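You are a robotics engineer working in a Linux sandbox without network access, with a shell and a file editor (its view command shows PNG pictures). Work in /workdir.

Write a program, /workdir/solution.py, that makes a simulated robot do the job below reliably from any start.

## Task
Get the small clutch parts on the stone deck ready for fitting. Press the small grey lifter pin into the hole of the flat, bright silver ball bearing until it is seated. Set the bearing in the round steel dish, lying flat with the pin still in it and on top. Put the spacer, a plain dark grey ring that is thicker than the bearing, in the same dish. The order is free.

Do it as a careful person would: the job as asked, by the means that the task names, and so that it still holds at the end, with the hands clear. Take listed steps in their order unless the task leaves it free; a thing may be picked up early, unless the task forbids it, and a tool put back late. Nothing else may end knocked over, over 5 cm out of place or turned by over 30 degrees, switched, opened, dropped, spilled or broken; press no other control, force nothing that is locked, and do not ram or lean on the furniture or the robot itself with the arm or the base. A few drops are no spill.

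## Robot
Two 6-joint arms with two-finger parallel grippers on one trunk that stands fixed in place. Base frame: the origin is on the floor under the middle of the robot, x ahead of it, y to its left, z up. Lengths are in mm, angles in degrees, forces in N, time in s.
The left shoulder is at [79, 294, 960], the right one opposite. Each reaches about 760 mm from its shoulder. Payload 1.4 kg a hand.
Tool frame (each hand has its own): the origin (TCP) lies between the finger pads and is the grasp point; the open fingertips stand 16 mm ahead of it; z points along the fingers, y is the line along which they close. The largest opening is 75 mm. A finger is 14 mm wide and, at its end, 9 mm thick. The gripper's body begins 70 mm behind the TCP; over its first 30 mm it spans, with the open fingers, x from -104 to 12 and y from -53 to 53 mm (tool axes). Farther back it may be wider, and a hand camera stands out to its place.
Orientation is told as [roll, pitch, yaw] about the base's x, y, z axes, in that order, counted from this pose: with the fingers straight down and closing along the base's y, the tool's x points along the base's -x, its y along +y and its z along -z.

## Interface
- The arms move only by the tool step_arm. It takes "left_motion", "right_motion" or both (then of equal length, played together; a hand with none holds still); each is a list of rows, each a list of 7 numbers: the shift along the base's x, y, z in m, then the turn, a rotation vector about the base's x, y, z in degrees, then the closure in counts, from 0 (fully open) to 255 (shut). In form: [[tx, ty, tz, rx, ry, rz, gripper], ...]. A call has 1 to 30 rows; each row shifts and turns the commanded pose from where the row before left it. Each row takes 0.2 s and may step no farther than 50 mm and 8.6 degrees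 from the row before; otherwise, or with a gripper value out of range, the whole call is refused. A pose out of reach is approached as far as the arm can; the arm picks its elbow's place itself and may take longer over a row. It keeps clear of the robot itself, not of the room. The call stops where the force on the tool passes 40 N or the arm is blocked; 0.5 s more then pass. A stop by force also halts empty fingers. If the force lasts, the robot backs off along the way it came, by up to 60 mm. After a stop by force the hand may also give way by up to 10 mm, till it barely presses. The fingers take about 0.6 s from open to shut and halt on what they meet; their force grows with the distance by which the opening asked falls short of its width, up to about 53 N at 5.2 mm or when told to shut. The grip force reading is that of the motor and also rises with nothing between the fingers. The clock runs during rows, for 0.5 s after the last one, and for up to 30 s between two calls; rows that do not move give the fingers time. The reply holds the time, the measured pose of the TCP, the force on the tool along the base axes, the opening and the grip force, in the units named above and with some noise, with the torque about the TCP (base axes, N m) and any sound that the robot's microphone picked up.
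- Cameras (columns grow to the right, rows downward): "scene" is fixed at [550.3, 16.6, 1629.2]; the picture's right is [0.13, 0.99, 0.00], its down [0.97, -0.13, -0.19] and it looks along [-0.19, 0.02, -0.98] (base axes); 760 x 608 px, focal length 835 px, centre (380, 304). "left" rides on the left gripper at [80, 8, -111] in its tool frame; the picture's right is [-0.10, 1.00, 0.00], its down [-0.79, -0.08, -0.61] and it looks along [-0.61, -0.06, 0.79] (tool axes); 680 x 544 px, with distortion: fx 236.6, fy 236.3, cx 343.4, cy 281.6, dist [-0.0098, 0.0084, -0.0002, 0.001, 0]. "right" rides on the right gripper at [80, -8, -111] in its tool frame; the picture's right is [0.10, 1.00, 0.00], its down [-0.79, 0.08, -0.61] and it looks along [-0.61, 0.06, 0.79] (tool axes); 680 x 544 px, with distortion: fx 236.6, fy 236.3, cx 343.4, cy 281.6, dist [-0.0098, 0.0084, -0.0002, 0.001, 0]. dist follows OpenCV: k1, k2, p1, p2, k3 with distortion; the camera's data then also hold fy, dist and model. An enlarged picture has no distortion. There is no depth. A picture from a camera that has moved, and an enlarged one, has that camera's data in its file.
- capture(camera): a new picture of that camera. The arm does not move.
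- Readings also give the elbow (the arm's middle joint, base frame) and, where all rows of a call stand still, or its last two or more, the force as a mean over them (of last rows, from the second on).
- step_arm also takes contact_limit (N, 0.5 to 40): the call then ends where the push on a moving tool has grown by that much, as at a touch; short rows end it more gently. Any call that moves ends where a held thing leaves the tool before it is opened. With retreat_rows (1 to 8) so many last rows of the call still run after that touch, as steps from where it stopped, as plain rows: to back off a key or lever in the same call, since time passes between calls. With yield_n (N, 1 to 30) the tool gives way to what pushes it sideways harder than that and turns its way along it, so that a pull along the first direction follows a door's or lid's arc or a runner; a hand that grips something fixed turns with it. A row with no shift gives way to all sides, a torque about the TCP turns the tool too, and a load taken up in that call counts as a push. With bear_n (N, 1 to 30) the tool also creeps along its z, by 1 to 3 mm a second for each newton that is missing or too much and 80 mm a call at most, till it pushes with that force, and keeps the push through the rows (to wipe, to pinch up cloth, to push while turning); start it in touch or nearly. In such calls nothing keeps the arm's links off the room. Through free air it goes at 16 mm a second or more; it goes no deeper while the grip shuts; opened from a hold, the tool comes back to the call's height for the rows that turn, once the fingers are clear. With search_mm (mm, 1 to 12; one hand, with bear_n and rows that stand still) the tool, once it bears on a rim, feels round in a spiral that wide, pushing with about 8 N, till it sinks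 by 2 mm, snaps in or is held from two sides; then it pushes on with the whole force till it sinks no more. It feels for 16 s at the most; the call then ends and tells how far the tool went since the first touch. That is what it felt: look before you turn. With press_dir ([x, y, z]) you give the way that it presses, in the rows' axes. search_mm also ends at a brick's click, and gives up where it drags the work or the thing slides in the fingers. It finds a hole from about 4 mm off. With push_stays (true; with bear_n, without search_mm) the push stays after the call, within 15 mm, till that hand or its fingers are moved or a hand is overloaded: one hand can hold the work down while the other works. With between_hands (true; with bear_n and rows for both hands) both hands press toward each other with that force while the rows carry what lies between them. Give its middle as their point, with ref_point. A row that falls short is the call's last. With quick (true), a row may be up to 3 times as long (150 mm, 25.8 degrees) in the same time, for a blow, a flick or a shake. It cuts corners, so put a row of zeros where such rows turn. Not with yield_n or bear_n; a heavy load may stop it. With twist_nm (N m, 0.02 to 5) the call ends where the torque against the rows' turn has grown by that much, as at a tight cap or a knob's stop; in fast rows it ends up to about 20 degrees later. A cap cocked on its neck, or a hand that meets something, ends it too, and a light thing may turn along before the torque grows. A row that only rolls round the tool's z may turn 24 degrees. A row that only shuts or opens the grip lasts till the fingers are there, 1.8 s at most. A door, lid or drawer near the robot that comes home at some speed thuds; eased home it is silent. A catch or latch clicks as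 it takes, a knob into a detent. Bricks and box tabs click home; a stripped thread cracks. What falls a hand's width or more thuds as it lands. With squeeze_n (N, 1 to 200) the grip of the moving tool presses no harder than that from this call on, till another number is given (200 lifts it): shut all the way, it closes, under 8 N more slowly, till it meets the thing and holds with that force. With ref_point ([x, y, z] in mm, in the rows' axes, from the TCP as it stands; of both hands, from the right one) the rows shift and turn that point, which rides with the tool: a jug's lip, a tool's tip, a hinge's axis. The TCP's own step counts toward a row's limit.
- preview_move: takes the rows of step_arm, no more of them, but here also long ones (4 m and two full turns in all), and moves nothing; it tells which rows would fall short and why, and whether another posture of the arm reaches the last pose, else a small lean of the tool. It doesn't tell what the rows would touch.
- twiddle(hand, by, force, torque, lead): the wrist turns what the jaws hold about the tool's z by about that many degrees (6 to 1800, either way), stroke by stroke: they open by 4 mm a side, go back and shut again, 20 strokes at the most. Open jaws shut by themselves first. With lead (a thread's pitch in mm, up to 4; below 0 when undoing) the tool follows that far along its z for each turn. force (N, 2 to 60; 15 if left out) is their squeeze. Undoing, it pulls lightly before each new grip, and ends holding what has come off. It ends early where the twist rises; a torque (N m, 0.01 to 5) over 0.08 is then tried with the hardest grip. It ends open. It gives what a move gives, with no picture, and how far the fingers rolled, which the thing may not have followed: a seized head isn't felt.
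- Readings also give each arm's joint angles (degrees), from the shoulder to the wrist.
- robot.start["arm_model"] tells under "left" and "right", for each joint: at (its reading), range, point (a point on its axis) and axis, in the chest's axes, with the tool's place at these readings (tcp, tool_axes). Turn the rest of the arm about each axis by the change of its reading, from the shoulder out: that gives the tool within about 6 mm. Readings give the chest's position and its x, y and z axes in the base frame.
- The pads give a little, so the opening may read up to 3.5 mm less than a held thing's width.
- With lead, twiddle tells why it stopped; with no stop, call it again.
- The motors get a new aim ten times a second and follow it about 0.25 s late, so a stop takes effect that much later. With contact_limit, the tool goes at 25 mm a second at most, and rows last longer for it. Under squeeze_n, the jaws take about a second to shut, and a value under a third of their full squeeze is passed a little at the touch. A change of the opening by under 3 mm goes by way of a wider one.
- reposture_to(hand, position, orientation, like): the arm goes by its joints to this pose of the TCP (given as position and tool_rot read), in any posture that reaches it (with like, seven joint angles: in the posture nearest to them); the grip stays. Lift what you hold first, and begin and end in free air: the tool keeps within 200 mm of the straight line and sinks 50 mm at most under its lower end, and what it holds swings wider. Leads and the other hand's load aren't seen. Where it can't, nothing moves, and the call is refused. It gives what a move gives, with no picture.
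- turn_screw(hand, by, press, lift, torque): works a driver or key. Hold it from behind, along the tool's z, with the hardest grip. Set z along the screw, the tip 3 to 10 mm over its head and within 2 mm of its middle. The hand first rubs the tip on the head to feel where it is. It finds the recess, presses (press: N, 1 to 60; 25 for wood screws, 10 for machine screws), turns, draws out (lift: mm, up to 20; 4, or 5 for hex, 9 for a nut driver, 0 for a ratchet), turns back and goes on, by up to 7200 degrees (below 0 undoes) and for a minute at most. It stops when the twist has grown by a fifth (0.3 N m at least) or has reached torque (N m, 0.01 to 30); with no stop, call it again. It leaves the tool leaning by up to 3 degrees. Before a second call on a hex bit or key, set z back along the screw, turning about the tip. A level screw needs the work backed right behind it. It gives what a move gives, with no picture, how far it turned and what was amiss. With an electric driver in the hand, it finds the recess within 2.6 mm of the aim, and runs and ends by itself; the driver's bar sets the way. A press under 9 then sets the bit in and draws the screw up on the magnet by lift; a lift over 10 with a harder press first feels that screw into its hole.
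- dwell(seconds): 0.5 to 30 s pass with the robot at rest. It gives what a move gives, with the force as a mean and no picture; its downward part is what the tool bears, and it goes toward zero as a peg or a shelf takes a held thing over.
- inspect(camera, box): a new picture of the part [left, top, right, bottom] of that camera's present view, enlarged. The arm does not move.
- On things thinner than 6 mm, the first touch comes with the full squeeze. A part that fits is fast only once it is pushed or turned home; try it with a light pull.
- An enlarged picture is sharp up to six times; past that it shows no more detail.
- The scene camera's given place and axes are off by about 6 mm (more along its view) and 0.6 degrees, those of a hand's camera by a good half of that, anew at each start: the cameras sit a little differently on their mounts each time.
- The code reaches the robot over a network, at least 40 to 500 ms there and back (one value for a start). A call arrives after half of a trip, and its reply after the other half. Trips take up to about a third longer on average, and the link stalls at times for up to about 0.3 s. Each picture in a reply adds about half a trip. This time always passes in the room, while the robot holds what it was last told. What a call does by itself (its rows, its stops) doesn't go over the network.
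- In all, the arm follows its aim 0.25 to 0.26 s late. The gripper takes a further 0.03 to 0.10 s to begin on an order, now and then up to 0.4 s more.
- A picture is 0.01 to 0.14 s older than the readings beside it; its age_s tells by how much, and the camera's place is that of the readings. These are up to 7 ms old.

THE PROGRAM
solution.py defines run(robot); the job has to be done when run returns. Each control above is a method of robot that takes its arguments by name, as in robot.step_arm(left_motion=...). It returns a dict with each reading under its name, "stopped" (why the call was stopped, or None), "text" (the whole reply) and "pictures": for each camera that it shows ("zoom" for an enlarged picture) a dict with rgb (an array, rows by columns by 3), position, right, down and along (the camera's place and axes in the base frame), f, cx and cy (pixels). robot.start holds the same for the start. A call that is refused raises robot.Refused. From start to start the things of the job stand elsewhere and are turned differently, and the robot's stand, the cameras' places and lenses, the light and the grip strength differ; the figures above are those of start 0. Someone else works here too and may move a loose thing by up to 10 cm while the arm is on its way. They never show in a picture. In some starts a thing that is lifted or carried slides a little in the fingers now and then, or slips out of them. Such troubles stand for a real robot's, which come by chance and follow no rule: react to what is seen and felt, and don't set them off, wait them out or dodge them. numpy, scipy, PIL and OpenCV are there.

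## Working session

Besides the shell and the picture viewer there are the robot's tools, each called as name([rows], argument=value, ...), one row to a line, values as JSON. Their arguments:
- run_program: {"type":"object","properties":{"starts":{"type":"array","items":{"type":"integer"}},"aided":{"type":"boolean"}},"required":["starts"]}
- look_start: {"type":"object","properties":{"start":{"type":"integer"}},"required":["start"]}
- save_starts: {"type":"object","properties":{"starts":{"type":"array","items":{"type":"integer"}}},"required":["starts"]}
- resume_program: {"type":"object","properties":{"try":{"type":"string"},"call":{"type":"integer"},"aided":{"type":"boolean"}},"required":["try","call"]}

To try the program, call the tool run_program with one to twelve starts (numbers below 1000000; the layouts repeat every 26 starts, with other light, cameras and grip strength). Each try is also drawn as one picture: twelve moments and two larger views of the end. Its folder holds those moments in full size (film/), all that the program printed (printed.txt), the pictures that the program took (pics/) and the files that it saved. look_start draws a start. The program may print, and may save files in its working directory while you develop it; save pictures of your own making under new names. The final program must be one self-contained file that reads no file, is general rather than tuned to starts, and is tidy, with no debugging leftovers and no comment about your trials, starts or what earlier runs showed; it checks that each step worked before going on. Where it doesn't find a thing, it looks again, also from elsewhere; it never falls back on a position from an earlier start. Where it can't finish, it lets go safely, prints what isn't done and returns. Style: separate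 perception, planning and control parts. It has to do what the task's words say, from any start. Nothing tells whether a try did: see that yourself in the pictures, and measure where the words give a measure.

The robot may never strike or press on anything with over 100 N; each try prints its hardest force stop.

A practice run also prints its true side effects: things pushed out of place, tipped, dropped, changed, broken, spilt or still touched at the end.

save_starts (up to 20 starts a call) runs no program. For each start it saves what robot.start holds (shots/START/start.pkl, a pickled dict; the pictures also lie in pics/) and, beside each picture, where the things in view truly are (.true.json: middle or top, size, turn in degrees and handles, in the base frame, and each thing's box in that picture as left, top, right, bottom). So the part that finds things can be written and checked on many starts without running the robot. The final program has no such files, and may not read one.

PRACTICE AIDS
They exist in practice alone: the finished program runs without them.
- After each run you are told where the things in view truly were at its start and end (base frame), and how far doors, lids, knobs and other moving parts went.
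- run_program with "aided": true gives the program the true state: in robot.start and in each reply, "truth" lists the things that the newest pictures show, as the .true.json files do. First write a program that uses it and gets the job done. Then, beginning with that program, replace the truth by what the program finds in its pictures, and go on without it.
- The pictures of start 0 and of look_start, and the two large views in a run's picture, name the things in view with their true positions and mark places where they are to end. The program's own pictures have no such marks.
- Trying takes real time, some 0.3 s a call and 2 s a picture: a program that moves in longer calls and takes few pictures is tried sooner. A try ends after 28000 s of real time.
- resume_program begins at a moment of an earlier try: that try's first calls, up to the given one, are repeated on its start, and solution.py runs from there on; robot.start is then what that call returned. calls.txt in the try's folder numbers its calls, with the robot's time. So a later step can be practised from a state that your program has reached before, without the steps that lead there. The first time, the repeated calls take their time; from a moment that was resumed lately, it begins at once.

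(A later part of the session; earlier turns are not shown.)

```bash
cd /workdir; cat src/p4_kin.py src/p5_plan.py src/p6_arm.py
```

```text
# ======================================================================================
# Planning: kinematics
# ======================================================================================

class Chain:
    """An arm's six joints, from the model that comes with the start."""

    JOINTS = [0, 1, 3, 4, 5, 6]
    WEIGHTS = np.array([1, 1, 1, 3.5, 3.5, 3.5])

    def __init__(self, start, hand):
        model = start["arm_model"][hand]
        chest = frame(start["chest position"])
        self.zero = np.array(model["at"])[self.JOINTS]
        self.low, self.high = np.array(model["range"])[self.JOINTS].T
        self.points = apply(chest, model["point"])[self.JOINTS]
        self.axes = unit(np.array(model["axis"])[self.JOINTS])
        tool_axes = Rotation.from_matrix(np.array(model["tool_axes"]).T).as_matrix()
        self.tool = chest @ frame(model["tcp"], tool_axes)
        self.foot = self.points[0]
        self.wrist = apply(inverse(self.tool), self.points[3])
        self.stretch = np.linalg.norm(np.diff(self.points[1:4], axis=0), axis=1).sum()

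    def pose_and_slopes(self, joints):
        """The tool's pose, and its step for a degree of each joint."""
        pose, axes, points = np.eye(4), [], []
        for axis, point, angle in zip(self.axes, self.points, joints - self.zero):
            axes.append(pose[:3, :3] @ axis)
            points.append(apply(pose, point))
            rotation = turn(axis * angle)
            pose = pose @ frame(point - rotation @ point, rotation)
        pose = pose @ self.tool
        return pose, np.hstack([np.radians(np.cross(axes, pose[:3, 3] - points)), axes]).T

    def pose(self, joints):
        return self.pose_and_slopes(joints)[0]

    def solve(self, goal, joints, rounds=40):
        """Joint angles near the given ones for that pose, and by how much they miss it."""
        for _ in range(rounds):
            pose, slopes = self.pose_and_slopes(joints)
            miss = difference(goal, pose) * self.WEIGHTS
            if np.linalg.norm(miss) < 0.005:
                break
            slopes = slopes * self.WEIGHTS[:, None]
            step = np.linalg.solve(slopes.T @ slopes + 0.002 * np.eye(6), slopes.T @ miss)
            joints = np.clip(joints + step * min(1, 12 / np.abs(step).max()), self.low, self.high)
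            joints[2] = max(joints[2], 18)
        return joints, np.linalg.norm(miss)

    def reaches(self, goal, spare):
        """Whether the tool gets to the pose, and would if it were so many mm farther out."""
        outward = heading_of(goal[:3, 3] - self.foot)
        goal = frame(spare * level(outward)) @ goal
        if np.linalg.norm(apply(goal, self.wrist) - self.points[1]) > self.stretch + 45:
            return False
        roll = (heading_of(np.cross(goal[:3, 1], UP)) - outward + 180) % 360 - 180
        side = self.axes[0, 2]
        joints, miss = self.solve(goal, np.array([side * outward, 40, 90, 20, 90, -side * roll]), 15)
        return miss < 1 and np.all((joints > self.low + 7) & (joints < self.high - 7))


def hand_axes(heading, lean):
    """Fingers down, closing level, and leaning by so many degrees toward that heading."""
    return turn([0, 0, heading]) @ turn([0, -lean, 0]) @ FINGERS_DOWN



# ======================================================================================
# Planning: grips, room for the hand, and routes
# ======================================================================================

LEANS = (22, 26, 18, 30, 14, 34, 38, 42, 46, 50)
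SWINGS = (0, 15, -15, 30, -30, 50, -50, 75, -75, 100, -100)
RELAY_COST = 60


def tips_at(point, heading, lean):
    """The tool's pose with the lower corner of the fingertips just short of a point."""
    side = 1 if lean >= 0 else -1
    axes = hand_axes(heading, lean)
    short = side * 7 * np.exp(-abs(lean) / 22)
    return frame(point - short * level(heading) - axes @ [6.5 * side, 0, 15.7], axes)


def grip_pose(thing, heading, lean):
    """A standing thing is gripped from any heading, a lying one square to its axis."""
    if thing.stands:
        return tips_at(thing.foot + thing.shape.grip[1] * UP, heading, lean)
    waist = thing.foot + thing.shape.waist * thing.axis
    along = heading_of(thing.axis)
    heading = along if heading_gap(along, heading) < 90 else along + 180
    return tips_at(waist - min(7, waist[2] - thing.bottom - 2) * UP, heading, lean)


def width_of(thing):
    return 2 * (thing.shape.grip[0] if thing.stands else thing.shape.radius)


def lean_for(held):
    """The lean at which a thing, given in the tool's frame, is upright."""
    return np.degrees(np.arctan2(-held.axis[0], -held.axis[2]))


def put_pose(held, spot, heading, lean=None):
    """The tool's pose that sets a held thing on a spot: upright, unless a lean is given."""
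    axes = hand_axes(heading, lean_for(held) if lean is None else lean)
    if lean is None:
        axes = turn(np.degrees(np.cross(axes @ held.axis, UP))) @ axes
    thing = held.moved_by(frame(np.zeros(3), axes))
    tips = min((axes @ [x, 0, 15.7])[2] for x in (-6.5, 6.5))
    return frame(spot - [*thing.middle[:2], min(thing.bottom, tips - 0.5)], axes)


def tipped_pose(held, bearing, heading, ahead, height, tip):
    """The tool's pose with the pin's end that high over the bearing's top, and tipped.

    The pin is tipped about the edge of its end, and lies ahead of the hole toward that edge.
    """
    way = level(heading) * (-1 if lean_for(held) < 38 else 1)
    spot = bearing.foot + ahead * way + (BEARING_TOP + height) * UP
    edge = spot + PIN.solids[0][0] * way
    return frame(edge, turn(tip * np.cross(UP, way))) @ frame(-edge) @ put_pose(held, spot, heading)


def hand_points(gap):
    """Points all over the fingers, the gripper's body, the wrist and the camera."""
    points = []
    for z in (16, 8, 0, -10, -20, -30, -42, -52, -62, -80, -100):
        far, thick = (np.interp(-z, (-16, 0, 20, 42, 62), v)
                      for v in ((-7, -20, -40, -60, -104), (3, 6, 12, 22, 31)))
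        outer = max(gap / 2 + thick, 50 if z < -62 else 0)
        points += [(x, y, z) for x in np.linspace(7, far, int(2 - far / 12))
                   for y in (gap / 2, -gap / 2, outer, -outer)]
    points += [(x, y, z) for z in range(-120, -250, -30) for x in (-90, -45, 0) for y in (-40, 40)]
    points += [(x, 0, -117) for x in range(10, 80, 12)]
    points += [(x, y, z) for x, z in ((72, -118), (85, -103), (102, -122), (87, -137))
               for y in (-20, -7, 7, 20)]
    return np.array(points, float)


class Room:
    """What the hand has to keep clear of, and where there is space to put things down."""

    def __init__(self, scene, things, front):
        self.scene, self.things, self.front = scene, things, front
        self.clutter = clutter_in(scene, things.values())

    def from_dish(self, points):
        (rim, top), (floor, low) = DISH.rims
        out = np.linalg.norm(points[:, :2] - self.things[DISH].foot[:2], axis=1)
        height = points[:, 2] - DECK
        inside = np.minimum(np.interp(height, (low, top), (floor, rim - 3)) - out, 99)
        return np.where(height > top, np.hypot(out - rim, height - top),
                        np.maximum(inside, out - rim))

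    def from_parts(self, points, without):
        distance = np.full(len(points), 99.0)
        for shape, thing in self.things.items():
            if shape is not DISH and shape not in without:
                radius = shape.radius + (0 if thing.stands else 3)
                out = np.linalg.norm(points[:, :2] - thing.middle[:2], axis=1) - radius
                distance = np.minimum(distance, np.maximum(out, points[:, 2] - thing.top))
        return distance

    def from_clutter(self, points):
        eye = self.scene.eye
        cells = eye + (points - eye) * (eye[2] - DECK) / (eye[2] - points[:, 2:])
        rows, columns = np.clip(cells[:, :2] - GRID_CORNER, 0, GRID_SHAPE - 1).astype(int).T
        return np.where(points[:, 2] < DECK + 190, self.clutter[rows, columns], 99)

    def crowding(self, pose, hand, without, watched=None):
        """A cost for how tight it is round the hand, and for a blocked view of a point."""
        points = apply(pose, hand)
        firm = min(self.from_dish(points).min(), points[hand[:, 2] < -10, 2].min() - DECK)
        if firm < 3:
            return np.inf
        cost = (6 * max(0, 12 - firm) + 6 * max(0, 9 - self.from_parts(points, without).min())
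                + 4 * max(0, 20 - self.from_clutter(points).min()))
        if watched is not None:
            sight = np.linspace(watched, apply(pose, [80, 0, -111]), 40)
            cost += 8 * max(0, 6 - self.from_dish(sight).min())
            cost += 2 * max(0, 6 - self.from_parts(sight, without).min())
        return cost

    def lift_for(self, start, goal, hand, held):
        """How far over two poses the hand and its load pass clear from one to the other."""
        rim = [held.shape.radius * level(a) for a in range(0, 360, 45)]
        body = np.vstack([hand, apply(held.pose, rim)])
        step = difference(goal, start)
        way = np.vstack([apply(nudged(start, share * step), body) for share in np.linspace(0, 1, 40)])
        for lift in range(22, 90, 4):
            points = way + lift * UP
            if min(self.from_dish(points).min(), self.from_parts(points, [held.shape]).min()) > 13:
                break
        return lift

    def dish_spots(self, shape):
        """Places on the dish's floor, as (cost, spot), that leave room for a second part."""
        spots = [surface_at(self.things[DISH].foot, self.things[DISH]) + radius * level(heading)
                 for radius in (24, 34) for heading in range(0, 360, 30)]
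        gaps = self.from_parts(np.array(spots), [shape]) - shape.radius
        return [(2 * max(0, 16 - gap) + apart(spot, self.things[DISH].foot) - 24, spot)
                for spot, gap in zip(spots, gaps) if gap > 5]

    def deck_spots(self, shape, cost_of, count):
        """Free places on the deck, well apart: those with the least cost_of(places)."""
        spots = GRID[::10, ::10].reshape(-1, 3)
        spots = spots[(spots[:, 0] > self.front + 28) & (np.abs(spots[:, 1]) < 330)]
        spots = spots[(self.from_parts(spots, [shape]) > 42) & (self.from_clutter(spots) > 60)
                      & (np.linalg.norm(spots - self.things[DISH].foot, axis=1) > 122)]
        costs = cost_of(spots) + 40 * ~self.scene.shows(self.scene.pixels(spots), 25)
        chosen = []
        for spot in spots[np.argsort(costs)]:
            if len(chosen) < count and all(apart(spot, other) > 35 for other in chosen):
                chosen.append(spot)
        return chosen


@dataclass
class Choice:
    """Where and how the hand takes a thing or puts it down."""

    cost: float
    spot: np.ndarray
    heading: float
    lean: float = None


@dataclass
class Route:
    cost: float
    arm: object
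    pick: Choice
    put: Choice


def lean_cost(lean):
    return abs(lean - 22) + 3 * max(0, lean - 34)


def cheapest(arm, options, crowding):
    """The best of (choice, pose) that the arm reaches; crowding(choice, pose) adds to the cost."""
    best = None
    for choice, pose in sorted(options, key=lambda option: option[0].cost):
        if best is not None and choice.cost >= best.cost:
            break
        cost = choice.cost + crowding(choice, pose)
        if cost < (np.inf if best is None else best.cost) and arm.reaches(pose):
            best = replace(choice, cost=cost)
    return best


def best_pick(room, arm, thing, lean):
    outward = arm.heading_to(thing.middle)
    headings = ([outward + swing for swing in SWINGS] if thing.stands
                else [heading_of(thing.axis), heading_of(-thing.axis)])
    options = [(Choice(0.4 * heading_gap(heading, outward), thing.foot, heading, lean),
                grip_pose(thing, heading, lean)) for heading in headings]
    hand = hand_points(width_of(thing) + 17)
    return cheapest(arm, options, lambda _, pose: room.crowding(pose, hand, [thing.shape], thing.middle))


def best_put(room, arm, held, goals, lean=None, onto=None):
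    """The best of the goals (cost, spot) for a held thing; onto is a part that it is to meet."""
    options = []
    for cost, spot in goals:
        for swing in SWINGS:
            heading = arm.heading_to(spot) + swing
            options.append((Choice(cost + 0.4 * abs(swing), spot, heading, lean),
                            put_pose(held, spot, heading, lean)))
    hand = hand_points(2 * held.shape.grip[0] + 14)
    return cheapest(arm, options, lambda choice, pose: room.crowding(
        pose, hand, [held.shape, onto], choice.spot + 8 * UP if onto else None))


def best_route(room, arms, thing, goals, onto=None):
    """The arm, the grip and the goal by which a standing thing is moved best, or None."""
    best = None
    for lean in LEANS:
        for arm in arms:
            if not goals or best is not None and lean_cost(lean) + min(g[0] for g in goals) >= best.cost:
                continue
            pick = best_pick(room, arm, thing, lean)
            if pick is None:
                continue
            held = thing.moved_by(inverse(grip_pose(thing, pick.heading, lean)))
            put = best_put(room, arm, held, goals, onto=onto)
            if put is not None and (best is None or lean_cost(lean) + pick.cost + put.cost < best.cost):
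                best = Route(lean_cost(lean) + pick.cost + put.cost, arm, pick, put)
    return best


def relay_goals(room, arms, thing, partner, route_from):
    """Places on the deck from which the job goes on well, with what route_from(spot) costs.

    They are sought within easy reach of the arm that is nearest to the partner.
    """
    def beyond(spots, point, radius):
        foot = min((arm.chain.foot for arm in arms), key=lambda foot: apart(foot, point))
        return np.maximum(np.linalg.norm(spots[:, :2] - foot[:2], axis=1) - radius, 0)

    def cost_of(spots):
        return (beyond(spots, partner.foot, 530) + 0.5 * beyond(spots, thing.foot, 550)
                + 0.05 * np.linalg.norm(spots - on_deck(thing.foot), axis=1))

    routes = [(route_from(spot), spot) for spot in room.deck_spots(thing.shape, cost_of, 5)]
    return [(RELAY_COST + route.cost + 0.03 * apart(spot, thing.foot), spot)
            for route, spot in routes if route is not None]


def relays_to_dish(room, arms, thing):
    return relay_goals(room, arms, thing, room.things[DISH], lambda spot: best_route(
        room, arms, resting(thing.shape, spot), room.dish_spots(thing.shape)))


def seat_in(bearing):
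    return [(0, bearing.foot + 1.0 * UP)]


def first_of(*routes):
    return min((route for route in routes if route is not None),
               key=lambda route: route.cost, default=None)


# ======================================================================================
# Control: one arm
# ======================================================================================

class Arm:
    """An arm that is moved by its true pose in the deck map's frame.

    The joints' readings have offsets, which the hand camera measures against the map. The
    joints also stop short of their aim, by a lag that friction sets for each direction.
    """

    FRICTION = np.array([0.15, 0.6, 0.22, 0.12, 0.08, 0.1])
    GIVE = 3.28 / np.array([80, 80, 80, 10, 10, 10])    # degrees for 1 N on a lever of 1 mm a degree
    OFFSET_SPREAD = np.array([1, 1, 1, 3, 3, 3, 6, 6, 3])
    FULL_GAP = 75.0

    def __init__(self, robot, hand):
        self.robot, self.hand = robot, hand
        self.chain = Chain(robot.start, hand)
        self.heard_snap = False
        self.read(robot.start)
        self.aim = self.joints.copy()
        self.closure = 0
        self.push = 0.0
        self.sag = np.zeros(6)
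        self.offsets = np.zeros(6)
        self.anchor = np.eye(4)
        self.sightings = []
        camera = View(robot.start["pictures"][hand]).pose
        self.mount = inverse(self.chain.pose(self.joints)) @ camera
        self.held = None    # the thing between the fingers, in the tool's frame

    def read(self, reply):
        """Takes in a reply. The joint angles are sharpened by the finer tool pose."""
        name = self.hand + "_"
        joints = np.array(reply[name + "joint angles"])[Chain.JOINTS]
        axes = Rotation.from_euler("xyz", reply[name + "tool_rot"], degrees=True).as_matrix()
        pose, slopes = self.chain.pose_and_slopes(joints)
        miss = difference(frame(reply[name + "position"], axes @ FINGERS_DOWN), pose)
        weights = np.array([0.5, 0.5, 0.5, 1, 1, 1])
        slopes = slopes * weights[:, None]
        self.joints = joints + np.linalg.solve(slopes.T @ slopes + np.eye(6),
                                               slopes.T @ (miss * weights))
        self.gap = reply[name + "finger_gap"]
        self.heard_snap |= bool(re.search("heard:.*snap", reply.get("text", "")))
        self.reply = reply

    @property
    def pose(self):
        return self.anchor @ self.chain.pose(self.joints + self.offsets)

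    @property
    def eye(self):
        return Eye(self.robot, self.hand, self.pose @ self.mount)

    def heading_to(self, point):
        return heading_of(point - self.chain.foot)

    def reaches(self, goal, spare=10):
        return self.chain.reaches(inverse(self.anchor) @ goal, spare)

    def miss(self, goal):
        return np.linalg.norm(goal[:3, 3] - self.pose[:3, 3])

    def calibrate_mount(self):
        """Corrects the camera's place on the hand by where the open fingers show."""
        view = self.eye.close_up(apply(self.pose, [6, 0, 0]), self.gap + 55)
        fingers, share = fingers_in(view.seen_from(self.mount), self.gap)
        if share > 0.7:
            self.mount = inverse(fingers) @ self.mount
        return share > 0.7

    def calibrate(self, camera):
        """Fits the joint offsets to the camera poses seen, and the anchor to the newest."""
        self.sightings = self.sightings[-11:] + [(self.joints.copy(), camera)]
        to_tool = inverse(self.mount)

        def misses(x):
            steps = [difference(seen @ to_tool, frame(x[6:]) @ self.chain.pose(joints + x[:6]))
                     / [1, 1, 1, 0.25, 0.25, 0.25] for joints, seen in self.sightings]
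            return np.concatenate(steps + [x / self.OFFSET_SPREAD])

        self.offsets = least_squares(misses, np.r_[self.offsets, 0, 0, 0], max_nfev=6).x[:6]
        self.anchor = camera @ to_tool @ inverse(self.chain.pose(self.joints + self.offsets))

    def step(self, steps, **options):
        """One call of step_arm. Returns why it was stopped, or None."""
        rows = [[*(step[:3] / 1000).tolist(), *step[3:].tolist(), self.closure] for step in steps]
        self.read(self.robot.step_arm(**{self.hand + "_motion": rows}, **options))
        stopped = self.reply["stopped"] or ("out of reach" if "out of reach" in self.reply["text"]
                                            else None)
        if stopped:
            self.aim, self.push = self.joints.copy(), 0.0
        return stopped

    def send(self, aims, **options):
        """Plays joint aims as rows of the tool."""
        steps, pose = [], self.chain.pose(self.aim)
        for aim in aims:
            step = difference(self.chain.pose(aim), pose)
            parts = 1 + int(max(np.linalg.norm(step[:3]) / 48, np.linalg.norm(step[3:]) / 8.3))
            steps += [step / parts] * parts
            pose = nudged(pose, step)
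        for first in range(0, len(steps), 30):
            stopped = self.step(steps[first:first + 30], **options)
            if stopped:
                raise Trouble("the %s arm was stopped: %s" % (self.hand, stopped))
        self.aim = aims[-1].copy()

    def follow(self, legs, speed):
        """Straight legs (pose, downward push in N) that start and end gently, at so many mm/s.

        Each joint's aim is ahead by its lag, and by the give with which it makes the push.
        Returns by how much the joints fall short at the end.
        """
        start, path, pushes = self.pose, [self.joints + self.offsets], [self.push]
        for goal, push in legs:
            step = difference(goal, start)
            length = max(np.linalg.norm(step[:3]), 5 * np.linalg.norm(step[3:]))
            count = int(max(4, 1 + 1.3 * length / (0.2 * speed), abs(push - pushes[-1])))
            shares = (1 - np.cos(np.pi * np.arange(1, count + 1) / count)) / 2
            for share in shares:
                pose = inverse(self.anchor) @ nudged(start, share * step)
                joints, miss = self.chain.solve(pose, path[-1])
                path.append(joints)
            if miss > 4:
                raise Trouble("a pose is out of the %s arm's reach" % self.hand)
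            start = goal
            pushes += list(pushes[-1] + shares * (push - pushes[-1]))
        rises = np.array([self.chain.pose_and_slopes(joints)[1][2] for joints in path])
        path = np.array(path) - self.offsets
        travel = np.diff(path, axis=0)
        way = np.sign(travel) * np.clip(np.abs(travel).sum(axis=0) / 0.15, 0, 1)
        aims = (path + self.sag + self.FRICTION * np.vstack([way[0], way])
                - np.array(pushes)[:, None] * rises * self.GIVE)
        self.send([*aims, aims[-1]])
        self.push = pushes[-1]
        return path[-1] - self.joints

    def move(self, goal, speed):
        """A move through free air. What it falls short by teaches the sag."""
        self.sag += 0.5 * np.clip(self.follow([(goal, 0)], speed), -1.5, 1.5)

    def settle(self, goal, tolerance, tries=5):
        """Moves to a pose close by, and again while the joints stick too far off it."""
        for _ in range(tries):
            self.move(goal, 25)
            if self.miss(goal) < tolerance:
                return

    def open_to(self, gap):
        self.closure = int(round(np.clip(255 * (1 - gap / self.FULL_GAP), 0, 255)))
        self.send([self.aim] * 4)
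```

```bash
cd /workdir; cat src/p7_job.py; cat debug.py logs.py dbg.py exp5.py
```

```text
# ======================================================================================
# Control: looking, taking, pressing and putting down
# ======================================================================================

class Worker:
    """Both arms and the cameras, with what has been seen on the deck."""

    def __init__(self, robot):
        self.arms = [Arm(robot, "left"), Arm(robot, "right")]
        self.scene = Eye(robot, "scene")
        self.map = None
        self.room = None
        self.things = {}
        self.seated = False

    # ---- getting about

    @staticmethod
    def drawn_in(arm, heading):
        """A pose near the shoulder, high over everything on the deck."""
        return frame(on_deck(arm.chain.foot + 280 * level(heading), 230), hand_axes(heading, 18))

    def park(self, arm):
        """Takes the hand up and aside, out of the scene camera's way."""
        parked = self.drawn_in(arm, 10 * np.sign(arm.chain.foot[1]))
        if arm.miss(parked) < 40:
            return
        height = arm.pose[2, 3] - DECK
        if height < 75:
            arm.move(raised(arm.pose, 90 - height), 70)
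        if height < 190:
            arm.move(self.drawn_in(arm, arm.heading_to(arm.pose[:3, 3])), 170)
        arm.move(parked, 190)

    def reach_out(self, arm, goal):
        """Brings an empty hand to a pose over the deck, straight out from the shoulder."""
        for other in self.arms:
            if other is not arm:
                self.park(other)
        if arm.pose[2, 3] < DECK + 190:
            self.park(arm)
        arm.move(self.drawn_in(arm, arm.heading_to(goal[:3, 3])), 190)
        arm.move(raised(goal, 30), 150)
        arm.move(goal, 50)

    # ---- looking

    def orient(self, arm):
        """Corrects the arm's pose by the deck's grain. Returns the picture, at that pose."""
        view = arm.eye.wide()
        camera = self.map.camera_pose(view, rough=not arm.sightings)
        if camera is not None:
            arm.calibrate(camera)
        return view.seen_from(arm.pose @ arm.mount)

    def get_ready(self):
        """Maps the deck, and finds out how each hand and its camera truly stand."""
        for arm in self.arms:
            self.park(arm)
        self.map = DeckMap(self.scene.wide())
        for arm in self.arms:
            mounted = False
            for point, gap in (((520, 90), 50), ((540, 0), 40), ((500, 200), 60)):
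                if not (mounted and arm.sightings):
                    point = on_deck(point * np.array([1, np.sign(arm.chain.foot[1])]), 120)
                    arm.open_to(gap)
                    self.reach_out(arm, tips_at(point, arm.heading_to(point), 22))
                    mounted = mounted or arm.calibrate_mount()
                    if mounted:
                        self.orient(arm)
            if not arm.sightings:
                raise Trouble("the %s hand's camera does not recognise the deck" % arm.hand)

    def gather(self, eye, view, found, enough, near=None):
        """Adds the parts that a camera shows to those found, until enough(found)."""
        places = blobs_in(view, found.get(DISH), 12)
        if near is not None:
            places = [place for place in places if apart(place, near) < 135]
        for place in places[:8]:
            if enough(found):
                return
            if all(apart(place, thing.middle) > 13 for shape, thing in found.items() if shape is not DISH):
                thing = recognise(eye.close_up(place + 6 * UP, 75), place)
                if thing and (thing.shape not in found or thing.share > found[thing.shape].share):
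                    found[thing.shape] = thing

    def survey(self):
        """Finds the dish and all parts: from above, and with the hand cameras if need be."""
        def complete(found):
            return DISH in found and SPACER in found and (FITTED in found or {PIN, BEARING} <= set(found))

        def take_in(eye, view):
            dish = found.get(DISH) or find_dish(view)
            if dish is not None:
                found[DISH] = dish
            self.gather(eye, view, found, complete)

        for arm in self.arms:
            self.park(arm)
        found, scene = {}, self.scene.wide()
        self.map.update(scene)
        take_in(self.scene, scene)
        left, right = self.arms
        for arm, point in ((right, (560, -160)), (left, (560, 160)), (right, (620, -20)),
                           (right, (500, -330)), (left, (500, 330))):
            if not complete(found):
                point = on_deck(point, 150)
                arm.open_to(arm.FULL_GAP)
                self.reach_out(arm, tips_at(point, arm.heading_to(point), 30))
                view = self.orient(arm)
                take_in(arm.eye, view)
        if FITTED in found:
            found = {shape: thing for shape, thing in found.items() if shape not in (PIN, BEARING)}
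        self.things = found
        if not complete(found):
            raise Trouble("not all things are to be found")
        self.room = Room(scene, found, self.map.front)

    def see(self, arm, thing, within):
        """The thing as the hand's camera shows it near its last place, or None."""
        view = arm.eye.close_up(thing.middle, 50 + 2 * within)
        seen = Finder(view, thing.middle, within).best_of(
            [thing], STANDING_SLACK if thing.stands else LYING_SLACK)
        return seen if seen.share > SURE - 0.08 else None

    def check_grip(self, arm, shapes=None):
        """Looks at what the hand holds, which may have slid or turned in the fingers."""
        held = arm.held
        if arm.gap < 3:
            raise Trouble("the %s has slipped out of the fingers" % held.shape.name)
        view = arm.eye.close_up(apply(arm.pose, held.middle), 65).seen_from(arm.mount)
        finder = Finder(view, held.middle, 10)
        seen = finder.best_of([held], HELD_SLACK, level_only=False)
        if seen.share < SURE + 0.1:
            turned = [held.moved_by(frame([0, 0, 10], turn([0, angle, 0])) @ frame([0, 0, -10]))
                      for angle in range(-40, 41, 8)]
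            seen = finder.best_of(turned, (5, 1, 5, 2, 6, 2), level_only=False)
        if seen.share > SURE - 0.1:
            arm.held = seen

    # ---- handling

    def take(self, arm, thing, pick):
        """Grips a thing, correcting the hand by sight on the way down."""
        def look(thing, within):
            seen = self.see(arm, thing, within)
            if seen is None:
                raise Trouble("the %s is not where it was" % thing.shape.name)
            return seen

        def grip(thing):
            return grip_pose(thing, pick.heading, pick.lean)

        arm.open_to(width_of(thing) + 17)
        self.reach_out(arm, raised(grip(thing), 55))
        self.orient(arm)
        thing = look(thing, 10)
        arm.settle(raised(grip(thing), 18), 2.0)
        self.orient(arm)
        thing = look(thing, 5)
        for _ in range(4):
            arm.settle(grip(thing), 1.3)
            thing = look(thing, 5)
            if arm.miss(grip(thing)) < 1.8:
                break
        arm.open_to(0)
        arm.open_to(0)
        if not 0.7 * width_of(thing) - 2 < arm.gap < width_of(thing) + 2:
            raise Trouble("the fingers did not close on the %s as they should" % thing.shape.name)
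        arm.held = (self.see(arm, thing, 5) or thing).moved_by(inverse(arm.pose))
        self.things.pop(thing.shape)

    def carry(self, arm, goal):
        """Lifts the held thing clear of all that is in the way and takes it over a pose."""
        start = raised(arm.pose, goal[2, 3] - arm.pose[2, 3])
        lift = self.room.lift_for(start, goal, hand_points(arm.gap), arm.held)
        if arm.pose[2, 3] < start[2, 3] + lift - 4:
            arm.move(raised(start, lift), 45)
        arm.move(raised(goal, lift), 90)

    def lower(self, arm, put):
        """Sets the held thing down on the spot under it, lets go and lifts the hand."""
        self.check_grip(arm)
        goal = put_pose(arm.held, put.spot, put.heading, put.lean)
        arm.settle(raised(goal, 9), 2.5)
        for depth in (1.0, 2.5, 4.0):
            arm.follow([(raised(goal, -depth), 0)], 12)
            if arm.pose[2, 3] < goal[2, 3] + 1.0:
                break
        if arm.pose[2, 3] > goal[2, 3] + 4.5:
            raise Trouble("the %s does not come down on its place" % arm.held.shape.name)
        arm.held = None
        arm.open_to(arm.gap + 16)
        arm.move(raised(arm.pose, 60), 45)

    def put_down(self, arm, put):
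        self.carry(arm, put_pose(arm.held, put.spot, put.heading, put.lean))
        self.orient(arm)
        self.lower(arm, put)

    def deliver(self, arm):
        """Puts the held thing in the dish, or on the deck for another grip to take it there."""
        for _ in range(3):
            put = best_put(self.room, arm, arm.held, self.room.dish_spots(arm.held.shape))
            if put is None or put.cost > RELAY_COST:
                relays = relays_to_dish(self.room, self.arms, arm.held.moved_by(arm.pose))
                relay = best_put(self.room, arm, arm.held, relays)
                if relay is not None and (put is None or relay.cost < put.cost):
                    return self.put_down(arm, relay)
            if put is None:
                raise Trouble("there is no place in reach for the %s" % arm.held.shape.name)
            self.carry(arm, put_pose(arm.held, put.spot, put.heading))
            dish = find_dish(self.orient(arm)) or find_dish(self.scene.wide())
            if dish is None:
                raise Trouble("the dish is not where it was")
            if apart(dish.foot, self.things[DISH].foot) < 6:
                return self.lower(arm, put)
            shift = frame(dish.foot - self.things[DISH].foot)
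            self.things.update({shape: thing.moved_by(shift) for shape, thing in self.things.items()
                                if in_dish(thing.middle, self.things[DISH])})
        raise Trouble("the dish does not stay in its place")

    def bring_pin_over_bearing(self, arm):
        """Carries the pin over the bearing, also if that has been moved. Returns the heading."""
        for _ in range(4):
            bearing = self.things[BEARING]
            put = best_put(self.room, arm, arm.held, seat_in(bearing), onto=BEARING)
            if put is None or not bearing.stands:
                raise Trouble("the pin cannot be brought over the bearing in this grip")
            self.carry(arm, raised(put_pose(arm.held, put.spot, put.heading), 0))
            view = self.orient(arm)
            seen = self.see(arm, bearing, 8)
            if seen is not None:
                self.things[BEARING] = seen
                return put.heading
            self.find_again(arm, view, BEARING)
        raise Trouble("the bearing does not stay in its place")

    def find_again(self, arm, view, shape):
        """Looks round for a part that has gone from its place, without moving the arm."""
        found = {other: thing for other, thing in self.things.items() if other is not shape}
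        near = self.things[shape].foot
        self.gather(self.scene, self.scene.wide(), found, lambda found: shape in found, near)
        self.gather(arm.eye, view, found, lambda found: shape in found, near)
        if shape not in found:
            raise Trouble("the %s is not where it was" % shape.name)
        self.things[shape] = found[shape]

    def work_in(self, arm, heading):
        """Slides the tipped pin over the hole until its low edge catches, and rights it.

        Tells whether the pin then stands in the mouth of the hole.
        """
        def pose(ahead, height, tip):
            return tipped_pose(arm.held, self.things[BEARING], heading, ahead, height, tip)

        def look():
            bearing = self.see(arm, self.things[BEARING], 6)
            self.things[BEARING] = bearing or self.things[BEARING]
            return bearing is not None

        self.check_grip(arm)
        if abs(lean_for(arm.held) - 28) > 28:
            raise Trouble("the pin has turned in the fingers")
        for _ in range(3):
            arm.settle(pose(-4, 3.5, 9), 1.5, 3)
            if not look():
                return False
            if apart(pose(-4, 3.5, 9)[:3, 3], arm.pose[:3, 3]) < 1.8:
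                break
        arm.follow([(pose(-4, -1, 9), 0), (pose(-4, -1, 9), 3), (pose(4, -2, 9), 3),
                    (pose(3, -2, 3), 3.5), (pose(1, -2, 0), 4)], 10)
        return not look() or apart(apply(arm.pose, arm.held.foot), self.things[BEARING].foot) < 2

    def press_home(self, arm):
        """Presses the held pin down, harder each time, until it snaps into its seat."""
        for force in (8, 12, 17, 24):
            if not arm.heard_snap:
                arm.follow([(raised(arm.pose, -2), force), (raised(arm.pose, -3), force)], 10)

    def lifts_bearing(self, arm):
        """Lifts the pin, and tells whether the bearing comes along."""
        arm.follow([(arm.pose, 0), (raised(arm.pose, 20), 0)], 25)
        view = arm.eye.close_up(apply(arm.pose, arm.held.foot), 75)
        left = Finder(view, self.things[BEARING].middle, 6).best_of([self.things[BEARING]], STANDING_SLACK)
        fitted = Thing(FITTED, arm.held.pose @ frame(-UP))
        fitted = Finder(view.seen_from(arm.mount), fitted.middle, 8).best_of([fitted], HELD_SLACK, False)
        if fitted.share < left.share:
            return False
        arm.held = fitted
        del self.things[BEARING]
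        return True

    def fit_pin(self, route):
        arm = route.arm
        self.take(arm, self.things[PIN], route.pick)
        for _ in range(8):
            if self.work_in(arm, self.bring_pin_over_bearing(arm)):
                self.press_home(arm)
            if self.lifts_bearing(arm):
                self.seated = arm.heard_snap
                return self.deliver(arm)
        raise Trouble("the pin does not go into the bearing")

    def let_go(self):
        """After trouble: sets down whatever is still held, and opens the hands."""
        for arm in self.arms:
            if arm.held is not None and arm.gap > 3:
                here = on_deck(apply(arm.pose, arm.held.middle))
                spots = self.room.deck_spots(
                    arm.held.shape, lambda spots: np.linalg.norm(spots - here, axis=1)
                    + np.maximum(np.linalg.norm(spots - on_deck(arm.chain.foot), axis=1) - 530, 0), 8)
                put = best_put(self.room, arm, arm.held, list(enumerate(spots)))
                if put is not None:
                    self.put_down(arm, put)
            arm.held = None
            if arm.closure == 255:
                arm.open_to(arm.gap + 16)


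# ======================================================================================
# The job
# ======================================================================================

def still_to_do(worker):
    """What the last survey showed to be undone."""
    things, dish = worker.things, worker.things.get(DISH)
    spacer, fitted = things.get(SPACER), things.get(FITTED)
    undone = []
    if spacer is None or not in_dish(spacer.middle, dish):
        undone.append("the spacer is not in the dish")
    if fitted is None or not worker.seated:
        undone.append("the pin is not seated in the bearing")
    if fitted is None or not (fitted.stands and in_dish(fitted.middle, dish)):
        undone.append("the bearing does not lie flat in the dish with the pin on top")
    return undone


def move_to_dish(worker, thing):
    room, arms = worker.room, worker.arms
    route = best_route(room, arms, thing, room.dish_spots(thing.shape))
    if route is None or route.cost > RELAY_COST:
        route = first_of(route, best_route(room, arms, thing, relays_to_dish(room, arms, thing)))
    if route is None:
        raise Trouble("the %s is out of reach" % thing.shape.name)
    worker.take(route.arm, thing, route.pick)
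    worker.deliver(route.arm)


def join_pin_and_bearing(worker):
    room, arms = worker.room, worker.arms
    pin, bearing = worker.things[PIN], worker.things[BEARING]
    direct = best_route(room, arms, pin, seat_in(bearing), onto=BEARING)
    if direct is not None and direct.cost < RELAY_COST:
        return worker.fit_pin(direct)
    goals = relay_goals(room, arms, bearing, pin, lambda spot: best_route(
        room, arms, pin, seat_in(resting(BEARING, spot)), onto=BEARING))
    route = first_of(direct, best_route(room, arms, bearing, goals))
    if route is None:
        raise Trouble("the pin or the bearing is out of reach")
    if route is direct:
        return worker.fit_pin(direct)
    worker.take(route.arm, bearing, route.pick)
    worker.put_down(route.arm, route.put)


def next_step(worker):
    things = worker.things
    if not in_dish(things[SPACER].middle, things[DISH]):
        move_to_dish(worker, things[SPACER])
    elif FITTED in things:
        move_to_dish(worker, things[FITTED])
    else:
        join_pin_and_bearing(worker)


def run(robot):
    worker = Worker(robot)
    worker.get_ready()
    for _ in range(6):
        try:
            worker.survey()
            if not still_to_do(worker):
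                print("Done: the bearing with its pin, and the spacer, are in the dish.")
                return
            next_step(worker)
        except Trouble as trouble:
            print("Trouble: %s." % trouble)
            worker.let_go()
    print("Not done: %s." % "; ".join(still_to_do(worker)))


# ---- development logging
import pickle, time, functools
np.set_printoptions(precision=1,suppress=True,linewidth=200)
LOG=[]; LAST={}
import builtins
def print(*a,**k):
    k.pop('flush',0)
    if 'f' not in LAST: LAST['f']=open('trace.txt','w')
    builtins.print(*a,file=LAST['f'],flush=True)
    if a and str(a[0]).startswith(('Trouble','Done','Not done','pictures')): builtins.print(*a)
def keep(tag,v,extra=None): LOG.append((tag,v.pose,v.focal,v.centre,v.distortion,cv2.imencode('.jpg',v.rgb.astype(np.uint8),[cv2.IMWRITE_JPEG_QUALITY,97])[1].ravel(),extra))
def short(x):
    if isinstance(x,Thing): return f"<{x.shape.name[:14]} {x.foot} t{x.tilt:.0f} s{x.share:.2f}>"
    if isinstance(x,Arm): return x.hand
    if isinstance(x,Shape): return x.name
    if isinstance(x,Choice): return f"[c{x.cost:.0f} {x.spot} h{x.heading:.0f} l{x.lean}]"
    if isinstance(x,Route): return f"R(c{x.cost:.0f} {x.arm.hand} {short(x.pick)} {short(x.put)})"
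    if isinstance(x,np.ndarray): return str(x[:3,3]) if x.shape==(4,4) else str(x) if x.size<7 else '.'
    if isinstance(x,(int,float,str,bool,np.bool_,np.floating)) or x is None: return f"{x:.1f}" if isinstance(x,float) else str(x)
    return '.'
def now(): return f"{LAST.get('t',0):6.1f}"
def trace(owner,name,before=False,after=None):
    f=owner[name] if isinstance(owner,dict) else getattr(owner,name)
    def g(*a,**k):
        s=' '.join(t for t in map(short,a) if t!='.')
        if before: print(now(),name,s,flush=True)
        r=f(*a,**k)
        if not before or after: print(now(),'  ',name,'' if before else s,'->',short(r),after(r,*a) if after else '',flush=True)
        return r
    if isinstance(owner,dict): owner[name]=g
    else: setattr(owner,name,g)
def patch():
    G=globals()
    rd=Arm.read
    def read(self,reply):
        rd(self,reply); LAST['t']=reply['t']
        for l in reply.get('text','').split('\n'):
            if 'snap' in l and l.startswith('heard'): LAST['snap']=1
            if l.startswith(('heard','stopped')) or 'reach' in l or 'first touch' in l: print(now(),'    !!',self.hand,l)
    Arm.read=read
    for n in ('wide','close_up'):
        def mk(f):
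            def g(self,*a):
                v=f(self,*a); LAST['view']=v; LAST['n']=LAST.get('n',0)+1; return v
            return g
        setattr(Eye,n,mk(getattr(Eye,n)))
    rec=G['recognise']
    def recognise(view,place):
        r=rec(view,place); keep('recognise',view,(place,r and (r.shape.name,r.pose,r.share))); return r
    G['recognise']=recognise
    bo=Finder.best_of
    def best_of(self,guesses,slack,level_only=True,fitted=3):
        r=bo(self,guesses,slack,level_only,fitted)
        if not level_only: print(now(),'      held',r.shape.name,'d',difference(r.pose,guesses[len(guesses)//2].pose),f'lean {lean_for(r):.1f} s{r.share:.2f}'); keep('held',self.view,(r.shape.name,r.pose,r.share))
        return r
    Finder.best_of=best_of
    cp=DeckMap.camera_pose
    def camera_pose(self,view,rough):
        r=cp(self,view,rough); print(now(),'      fix',None if r is None else difference(r,view.pose),f'z {view.eye[2]-DECK:.0f} front {self.front:.0f}')
        if r is None: keep('nofix',view)
        return r
    DeckMap.camera_pose=camera_pose
    def after_see(r,w,arm,thing,within): keep('see',LAST['view'],(thing.shape.name,thing.pose,within,r and (r.pose,r.share))); return f'#{len(LOG)-1}'
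    trace(G,'recognise',after=lambda r,*a:f'#{len(LOG)-1}'); trace(G,'find_dish')
    for n in ('survey','take','deliver','put_down','fit_pin','let_go','find_again','stand_up','drag'):
        if hasattr(Worker,n): trace(Worker,n,True)
    trace(Worker,'see',after=after_see)
    trace(Worker,'work_in',after=lambda r,w,arm,h:f"off {(apply(arm.pose,arm.held.foot)-w.things[BEARING].foot)@turn([0,0,h])}")
    trace(Worker,'lifts_bearing'); trace(Arm,'calibrate_mount')
    fo=Arm.follow
    def follow(self,legs,speed):
        r=fo(self,legs,speed)
        if legs[-1][1]: print(now(),'      pushed',legs[-1][1],'foot',apply(self.pose,self.held.foot) if self.held else None,'miss',difference(self.pose,legs[-1][0]),'F',self.reply[self.hand+'_wrist_force'])
        return r
    Arm.follow=follow
    ot=Arm.open_to
    def open_to(self,gap):
        ot(self,gap); print(now(),'      open_to',self.hand,round(gap),'gap',self.gap,'at',self.pose[:3,3],'corner z %.1f'%(min(apply(self.pose,[x,0,15.7])[2] for x in(-6.5,6.5))-DECK))
    Arm.open_to=open_to
    lw=Worker.lower
    def lower(self,arm,put):
        h=arm.held; print(now(),'   lower',short(put)); lw(self,arm,put)
    Worker.lower=lower
patch()
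_run=run
def run(robot):
    t0=time.time()
    try: _run(robot)
    finally:
        pickle.dump(LOG,open('log.pkl','wb')); print('pictures',LAST.get('n'),'real',round(time.time()-t0))
from solution import *
import pickle,glob
def load(run):
    out=[]
    for tag,pose,f,c,dist,rgb,extra in pickle.load(open(run+'/log.pkl','rb')):
        v=View.__new__(View); v.pose,v.focal,v.centre,v.distortion=pose,f,c,dist
        if isinstance(rgb,np.ndarray) and rgb.ndim==1: rgb=cv2.imdecode(rgb,1)
        v.rgb=rgb.astype(np.float32); v.shade=blur(np.log(v.rgb+12),.8); v.size=np.array(rgb.shape[1::-1]); out.append((tag,v,extra))
    return out
def draw(view,outline,pose,size=320,label='',span=None,col=(255,0,0)):
    P,A=outline(pose); u,n=edge_pixels(view,pose,P,A)
    c=(u.max(0)+u.min(0))/2; w=span or (u.max(0)-u.min(0)).max()*1.35
    k=size/w; M=np.array([[k,0,size/2-k*c[0]],[0,k,size/2-k*c[1]]])
    im=cv2.warpAffine(view.rgb,M,(size,size),flags=cv2.INTER_CUBIC); im=np.clip(im*130/max(np.median(im),60),0,255).astype(np.uint8)
    for p in u@M[:,:2].T+M[:,2]: cv2.circle(im,(int(round(p[0]*8)),int(round(p[1]*8))),6,col,-1,cv2.LINE_AA,3)
    cv2.putText(im,label,(3,13),0,0.42,(255,255,0),1)
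    return im
def sheet(ims,cols,out='pics/a.png'):
    ims=list(ims)
    while len(ims)%cols: ims.append(ims[0]*0)
    cv2.imwrite(out,np.vstack([np.hstack(ims[i:i+cols]) for i in range(0,len(ims),cols)])[...,::-1])
np.set_printoptions(precision=2,suppress=True,linewidth=170)


def _run(robot):
    w=Worker(robot); w.get_ready()
    for arm in w.arms: w.park(arm)
    r=robot.capture(camera='scene'); truth={t['name']:t['centre'] for t in r['truth']}
    scene=View(r['pictures']['scene']); keep('scene',scene,truth); w.map.update(scene)
    dish=find_dish(scene)
    for place in blobs_in(scene,dish,7): keep('zoom',w.scene.close_up(place+6*UP,75),place)
    left,right=w.arms
    for arm,point in ((right,(520,-90)),(right,(520,-290)),(left,(520,110))):
        point=on_deck(point,120); arm.open_to(75)
        w.reach_out(arm,tips_at(point,arm.heading_to(point),22)); v=w.orient(arm); keep('hand',v,arm.hand)
        off=dish.foot-on_deck(truth['steel parts dish'])
        for n in ('clutch release bearing','spacer ring','clutch lifter pin'):
            if n in truth and point[1]>-200:
                p=on_deck(truth[n])+off
                if v.shows(v.pixels(p),10): keep('handzoom',arm.eye.close_up(p+6*UP,75),(p,n))
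```

```bash
cd /workdir; cat runs/020_start47/trace.txt; ls runs/020_start47 runs/020_start47/pics; cat runs/020_start47/printed.txt | tail -20; cat t_v.py
```

```text
   7.6       open_to left 50 gap 50.1 at [336.9 348.6 950.8] corner z 213.9
  15.5    calibrate_mount left -> False 
  17.6       open_to left 40 gap 40.0 at [517.8  91.3 858.2] corner z 121.2
pictures 2 real 28
runs/020_start47:
calls.txt
film
film.png
log.pkl
pics
printed.txt
solution.py
trace.txt

runs/020_start47/pics:
000_left.json
000_left.png
000_right.json
000_right.png
000_scene.json
000_scene.png
004_scene.json
004_scene.png
011_zoom.json
011_zoom.png
  File "solution.py", line 1602, in run
    try: _run(robot)
         ~~~~^^^^^^^
  File "solution.py", line 1608, in _run
    w=Worker(robot); w.get_ready()
                     ~~~~~~~~~~~^^
  File "solution.py", line 1189, in get_ready
    self.reach_out(arm, tips_at(point, arm.heading_to(point), 22))
    ~~~~~~~~~~~~~~^^^^^^^^^^^^^^^^^^^^^^^^^^^^^^^^^^^^^^^^^^^^^^^^
  File "solution.py", line 1165, in reach_out
    arm.move(raised(goal, 30), 150)
    ~~~~~~~~^^^^^^^^^^^^^^^^^^^^^^^
  File "solution.py", line 1109, in move
    self.sag += 0.5 * np.clip(self.follow([(goal, 0)], speed), -1.5, 1.5)
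                              ~~~~~~~~~~~^^^^^^^^^^^^^^^^^^^^
  File "solution.py", line 1586, in follow
    r=fo(self,legs,speed)
  File "solution.py", line 1094, in follow
    raise Trouble("a pose is out of the %s arm's reach" % self.hand)
<run_path>.Trouble: a pose is out of the left arm's reach
from logs import *
exec(open('dbg.py').read())
ims=[]
for run in sorted(glob.glob('runs/019_*')+glob.glob('runs/020_*')):
    L=load(run); tag,v,truth=L[0]
    im=v.rgb.astype(np.uint8).copy()
    P=np.array([[x,y,DECK] for x,y in ((400,-300),(720,-300),(720,370),(400,370))],float)
    cv2.polylines(im,[v.pixels(P).astype(np.int32)],True,(255,0,0),2)
    for i,(t,z,p) in enumerate(L):
        if t=='zoom': cv2.circle(im,tuple(v.pixels(p).astype(int)),22,(0,0,255),2); 
    im=cv2.resize(im,(300,240),interpolation=cv2.INTER_AREA); cv2.putText(im,run[-2:],(3,13),0,0.5,(255,255,0),1); ims.append(im)
sheet(ims,6)
```

View /workdir/start0/pics/000_scene.png

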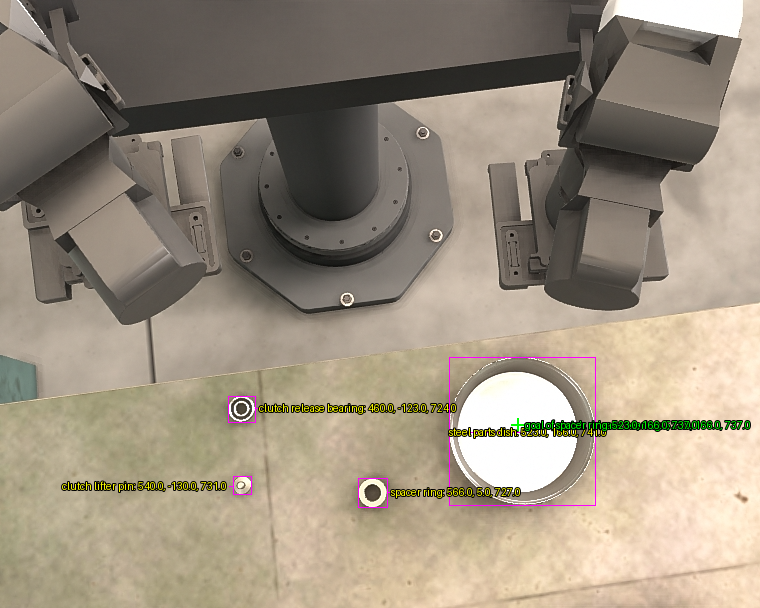

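View /workdir/runs/020_start47/pics/011_zoom.png

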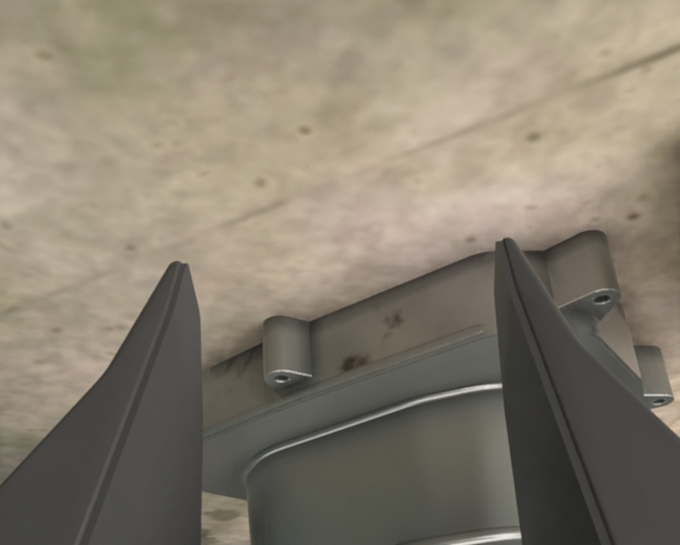

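```bash
cd /workdir; grep -h calibrate_mount runs/019_*/trace.txt runs/020_*/trace.txt | awk '{print $3,$5}' | sort | uniq -c; sed -i "s/    L=load(run); tag,v,truth=L\[0\]/    L=load(run)\n    if not L: continue\n    tag,v,truth=L[0]/" t_v.py; python3 t_v.py
```

```text
      1 left False
     23 left True
     23 right True
```

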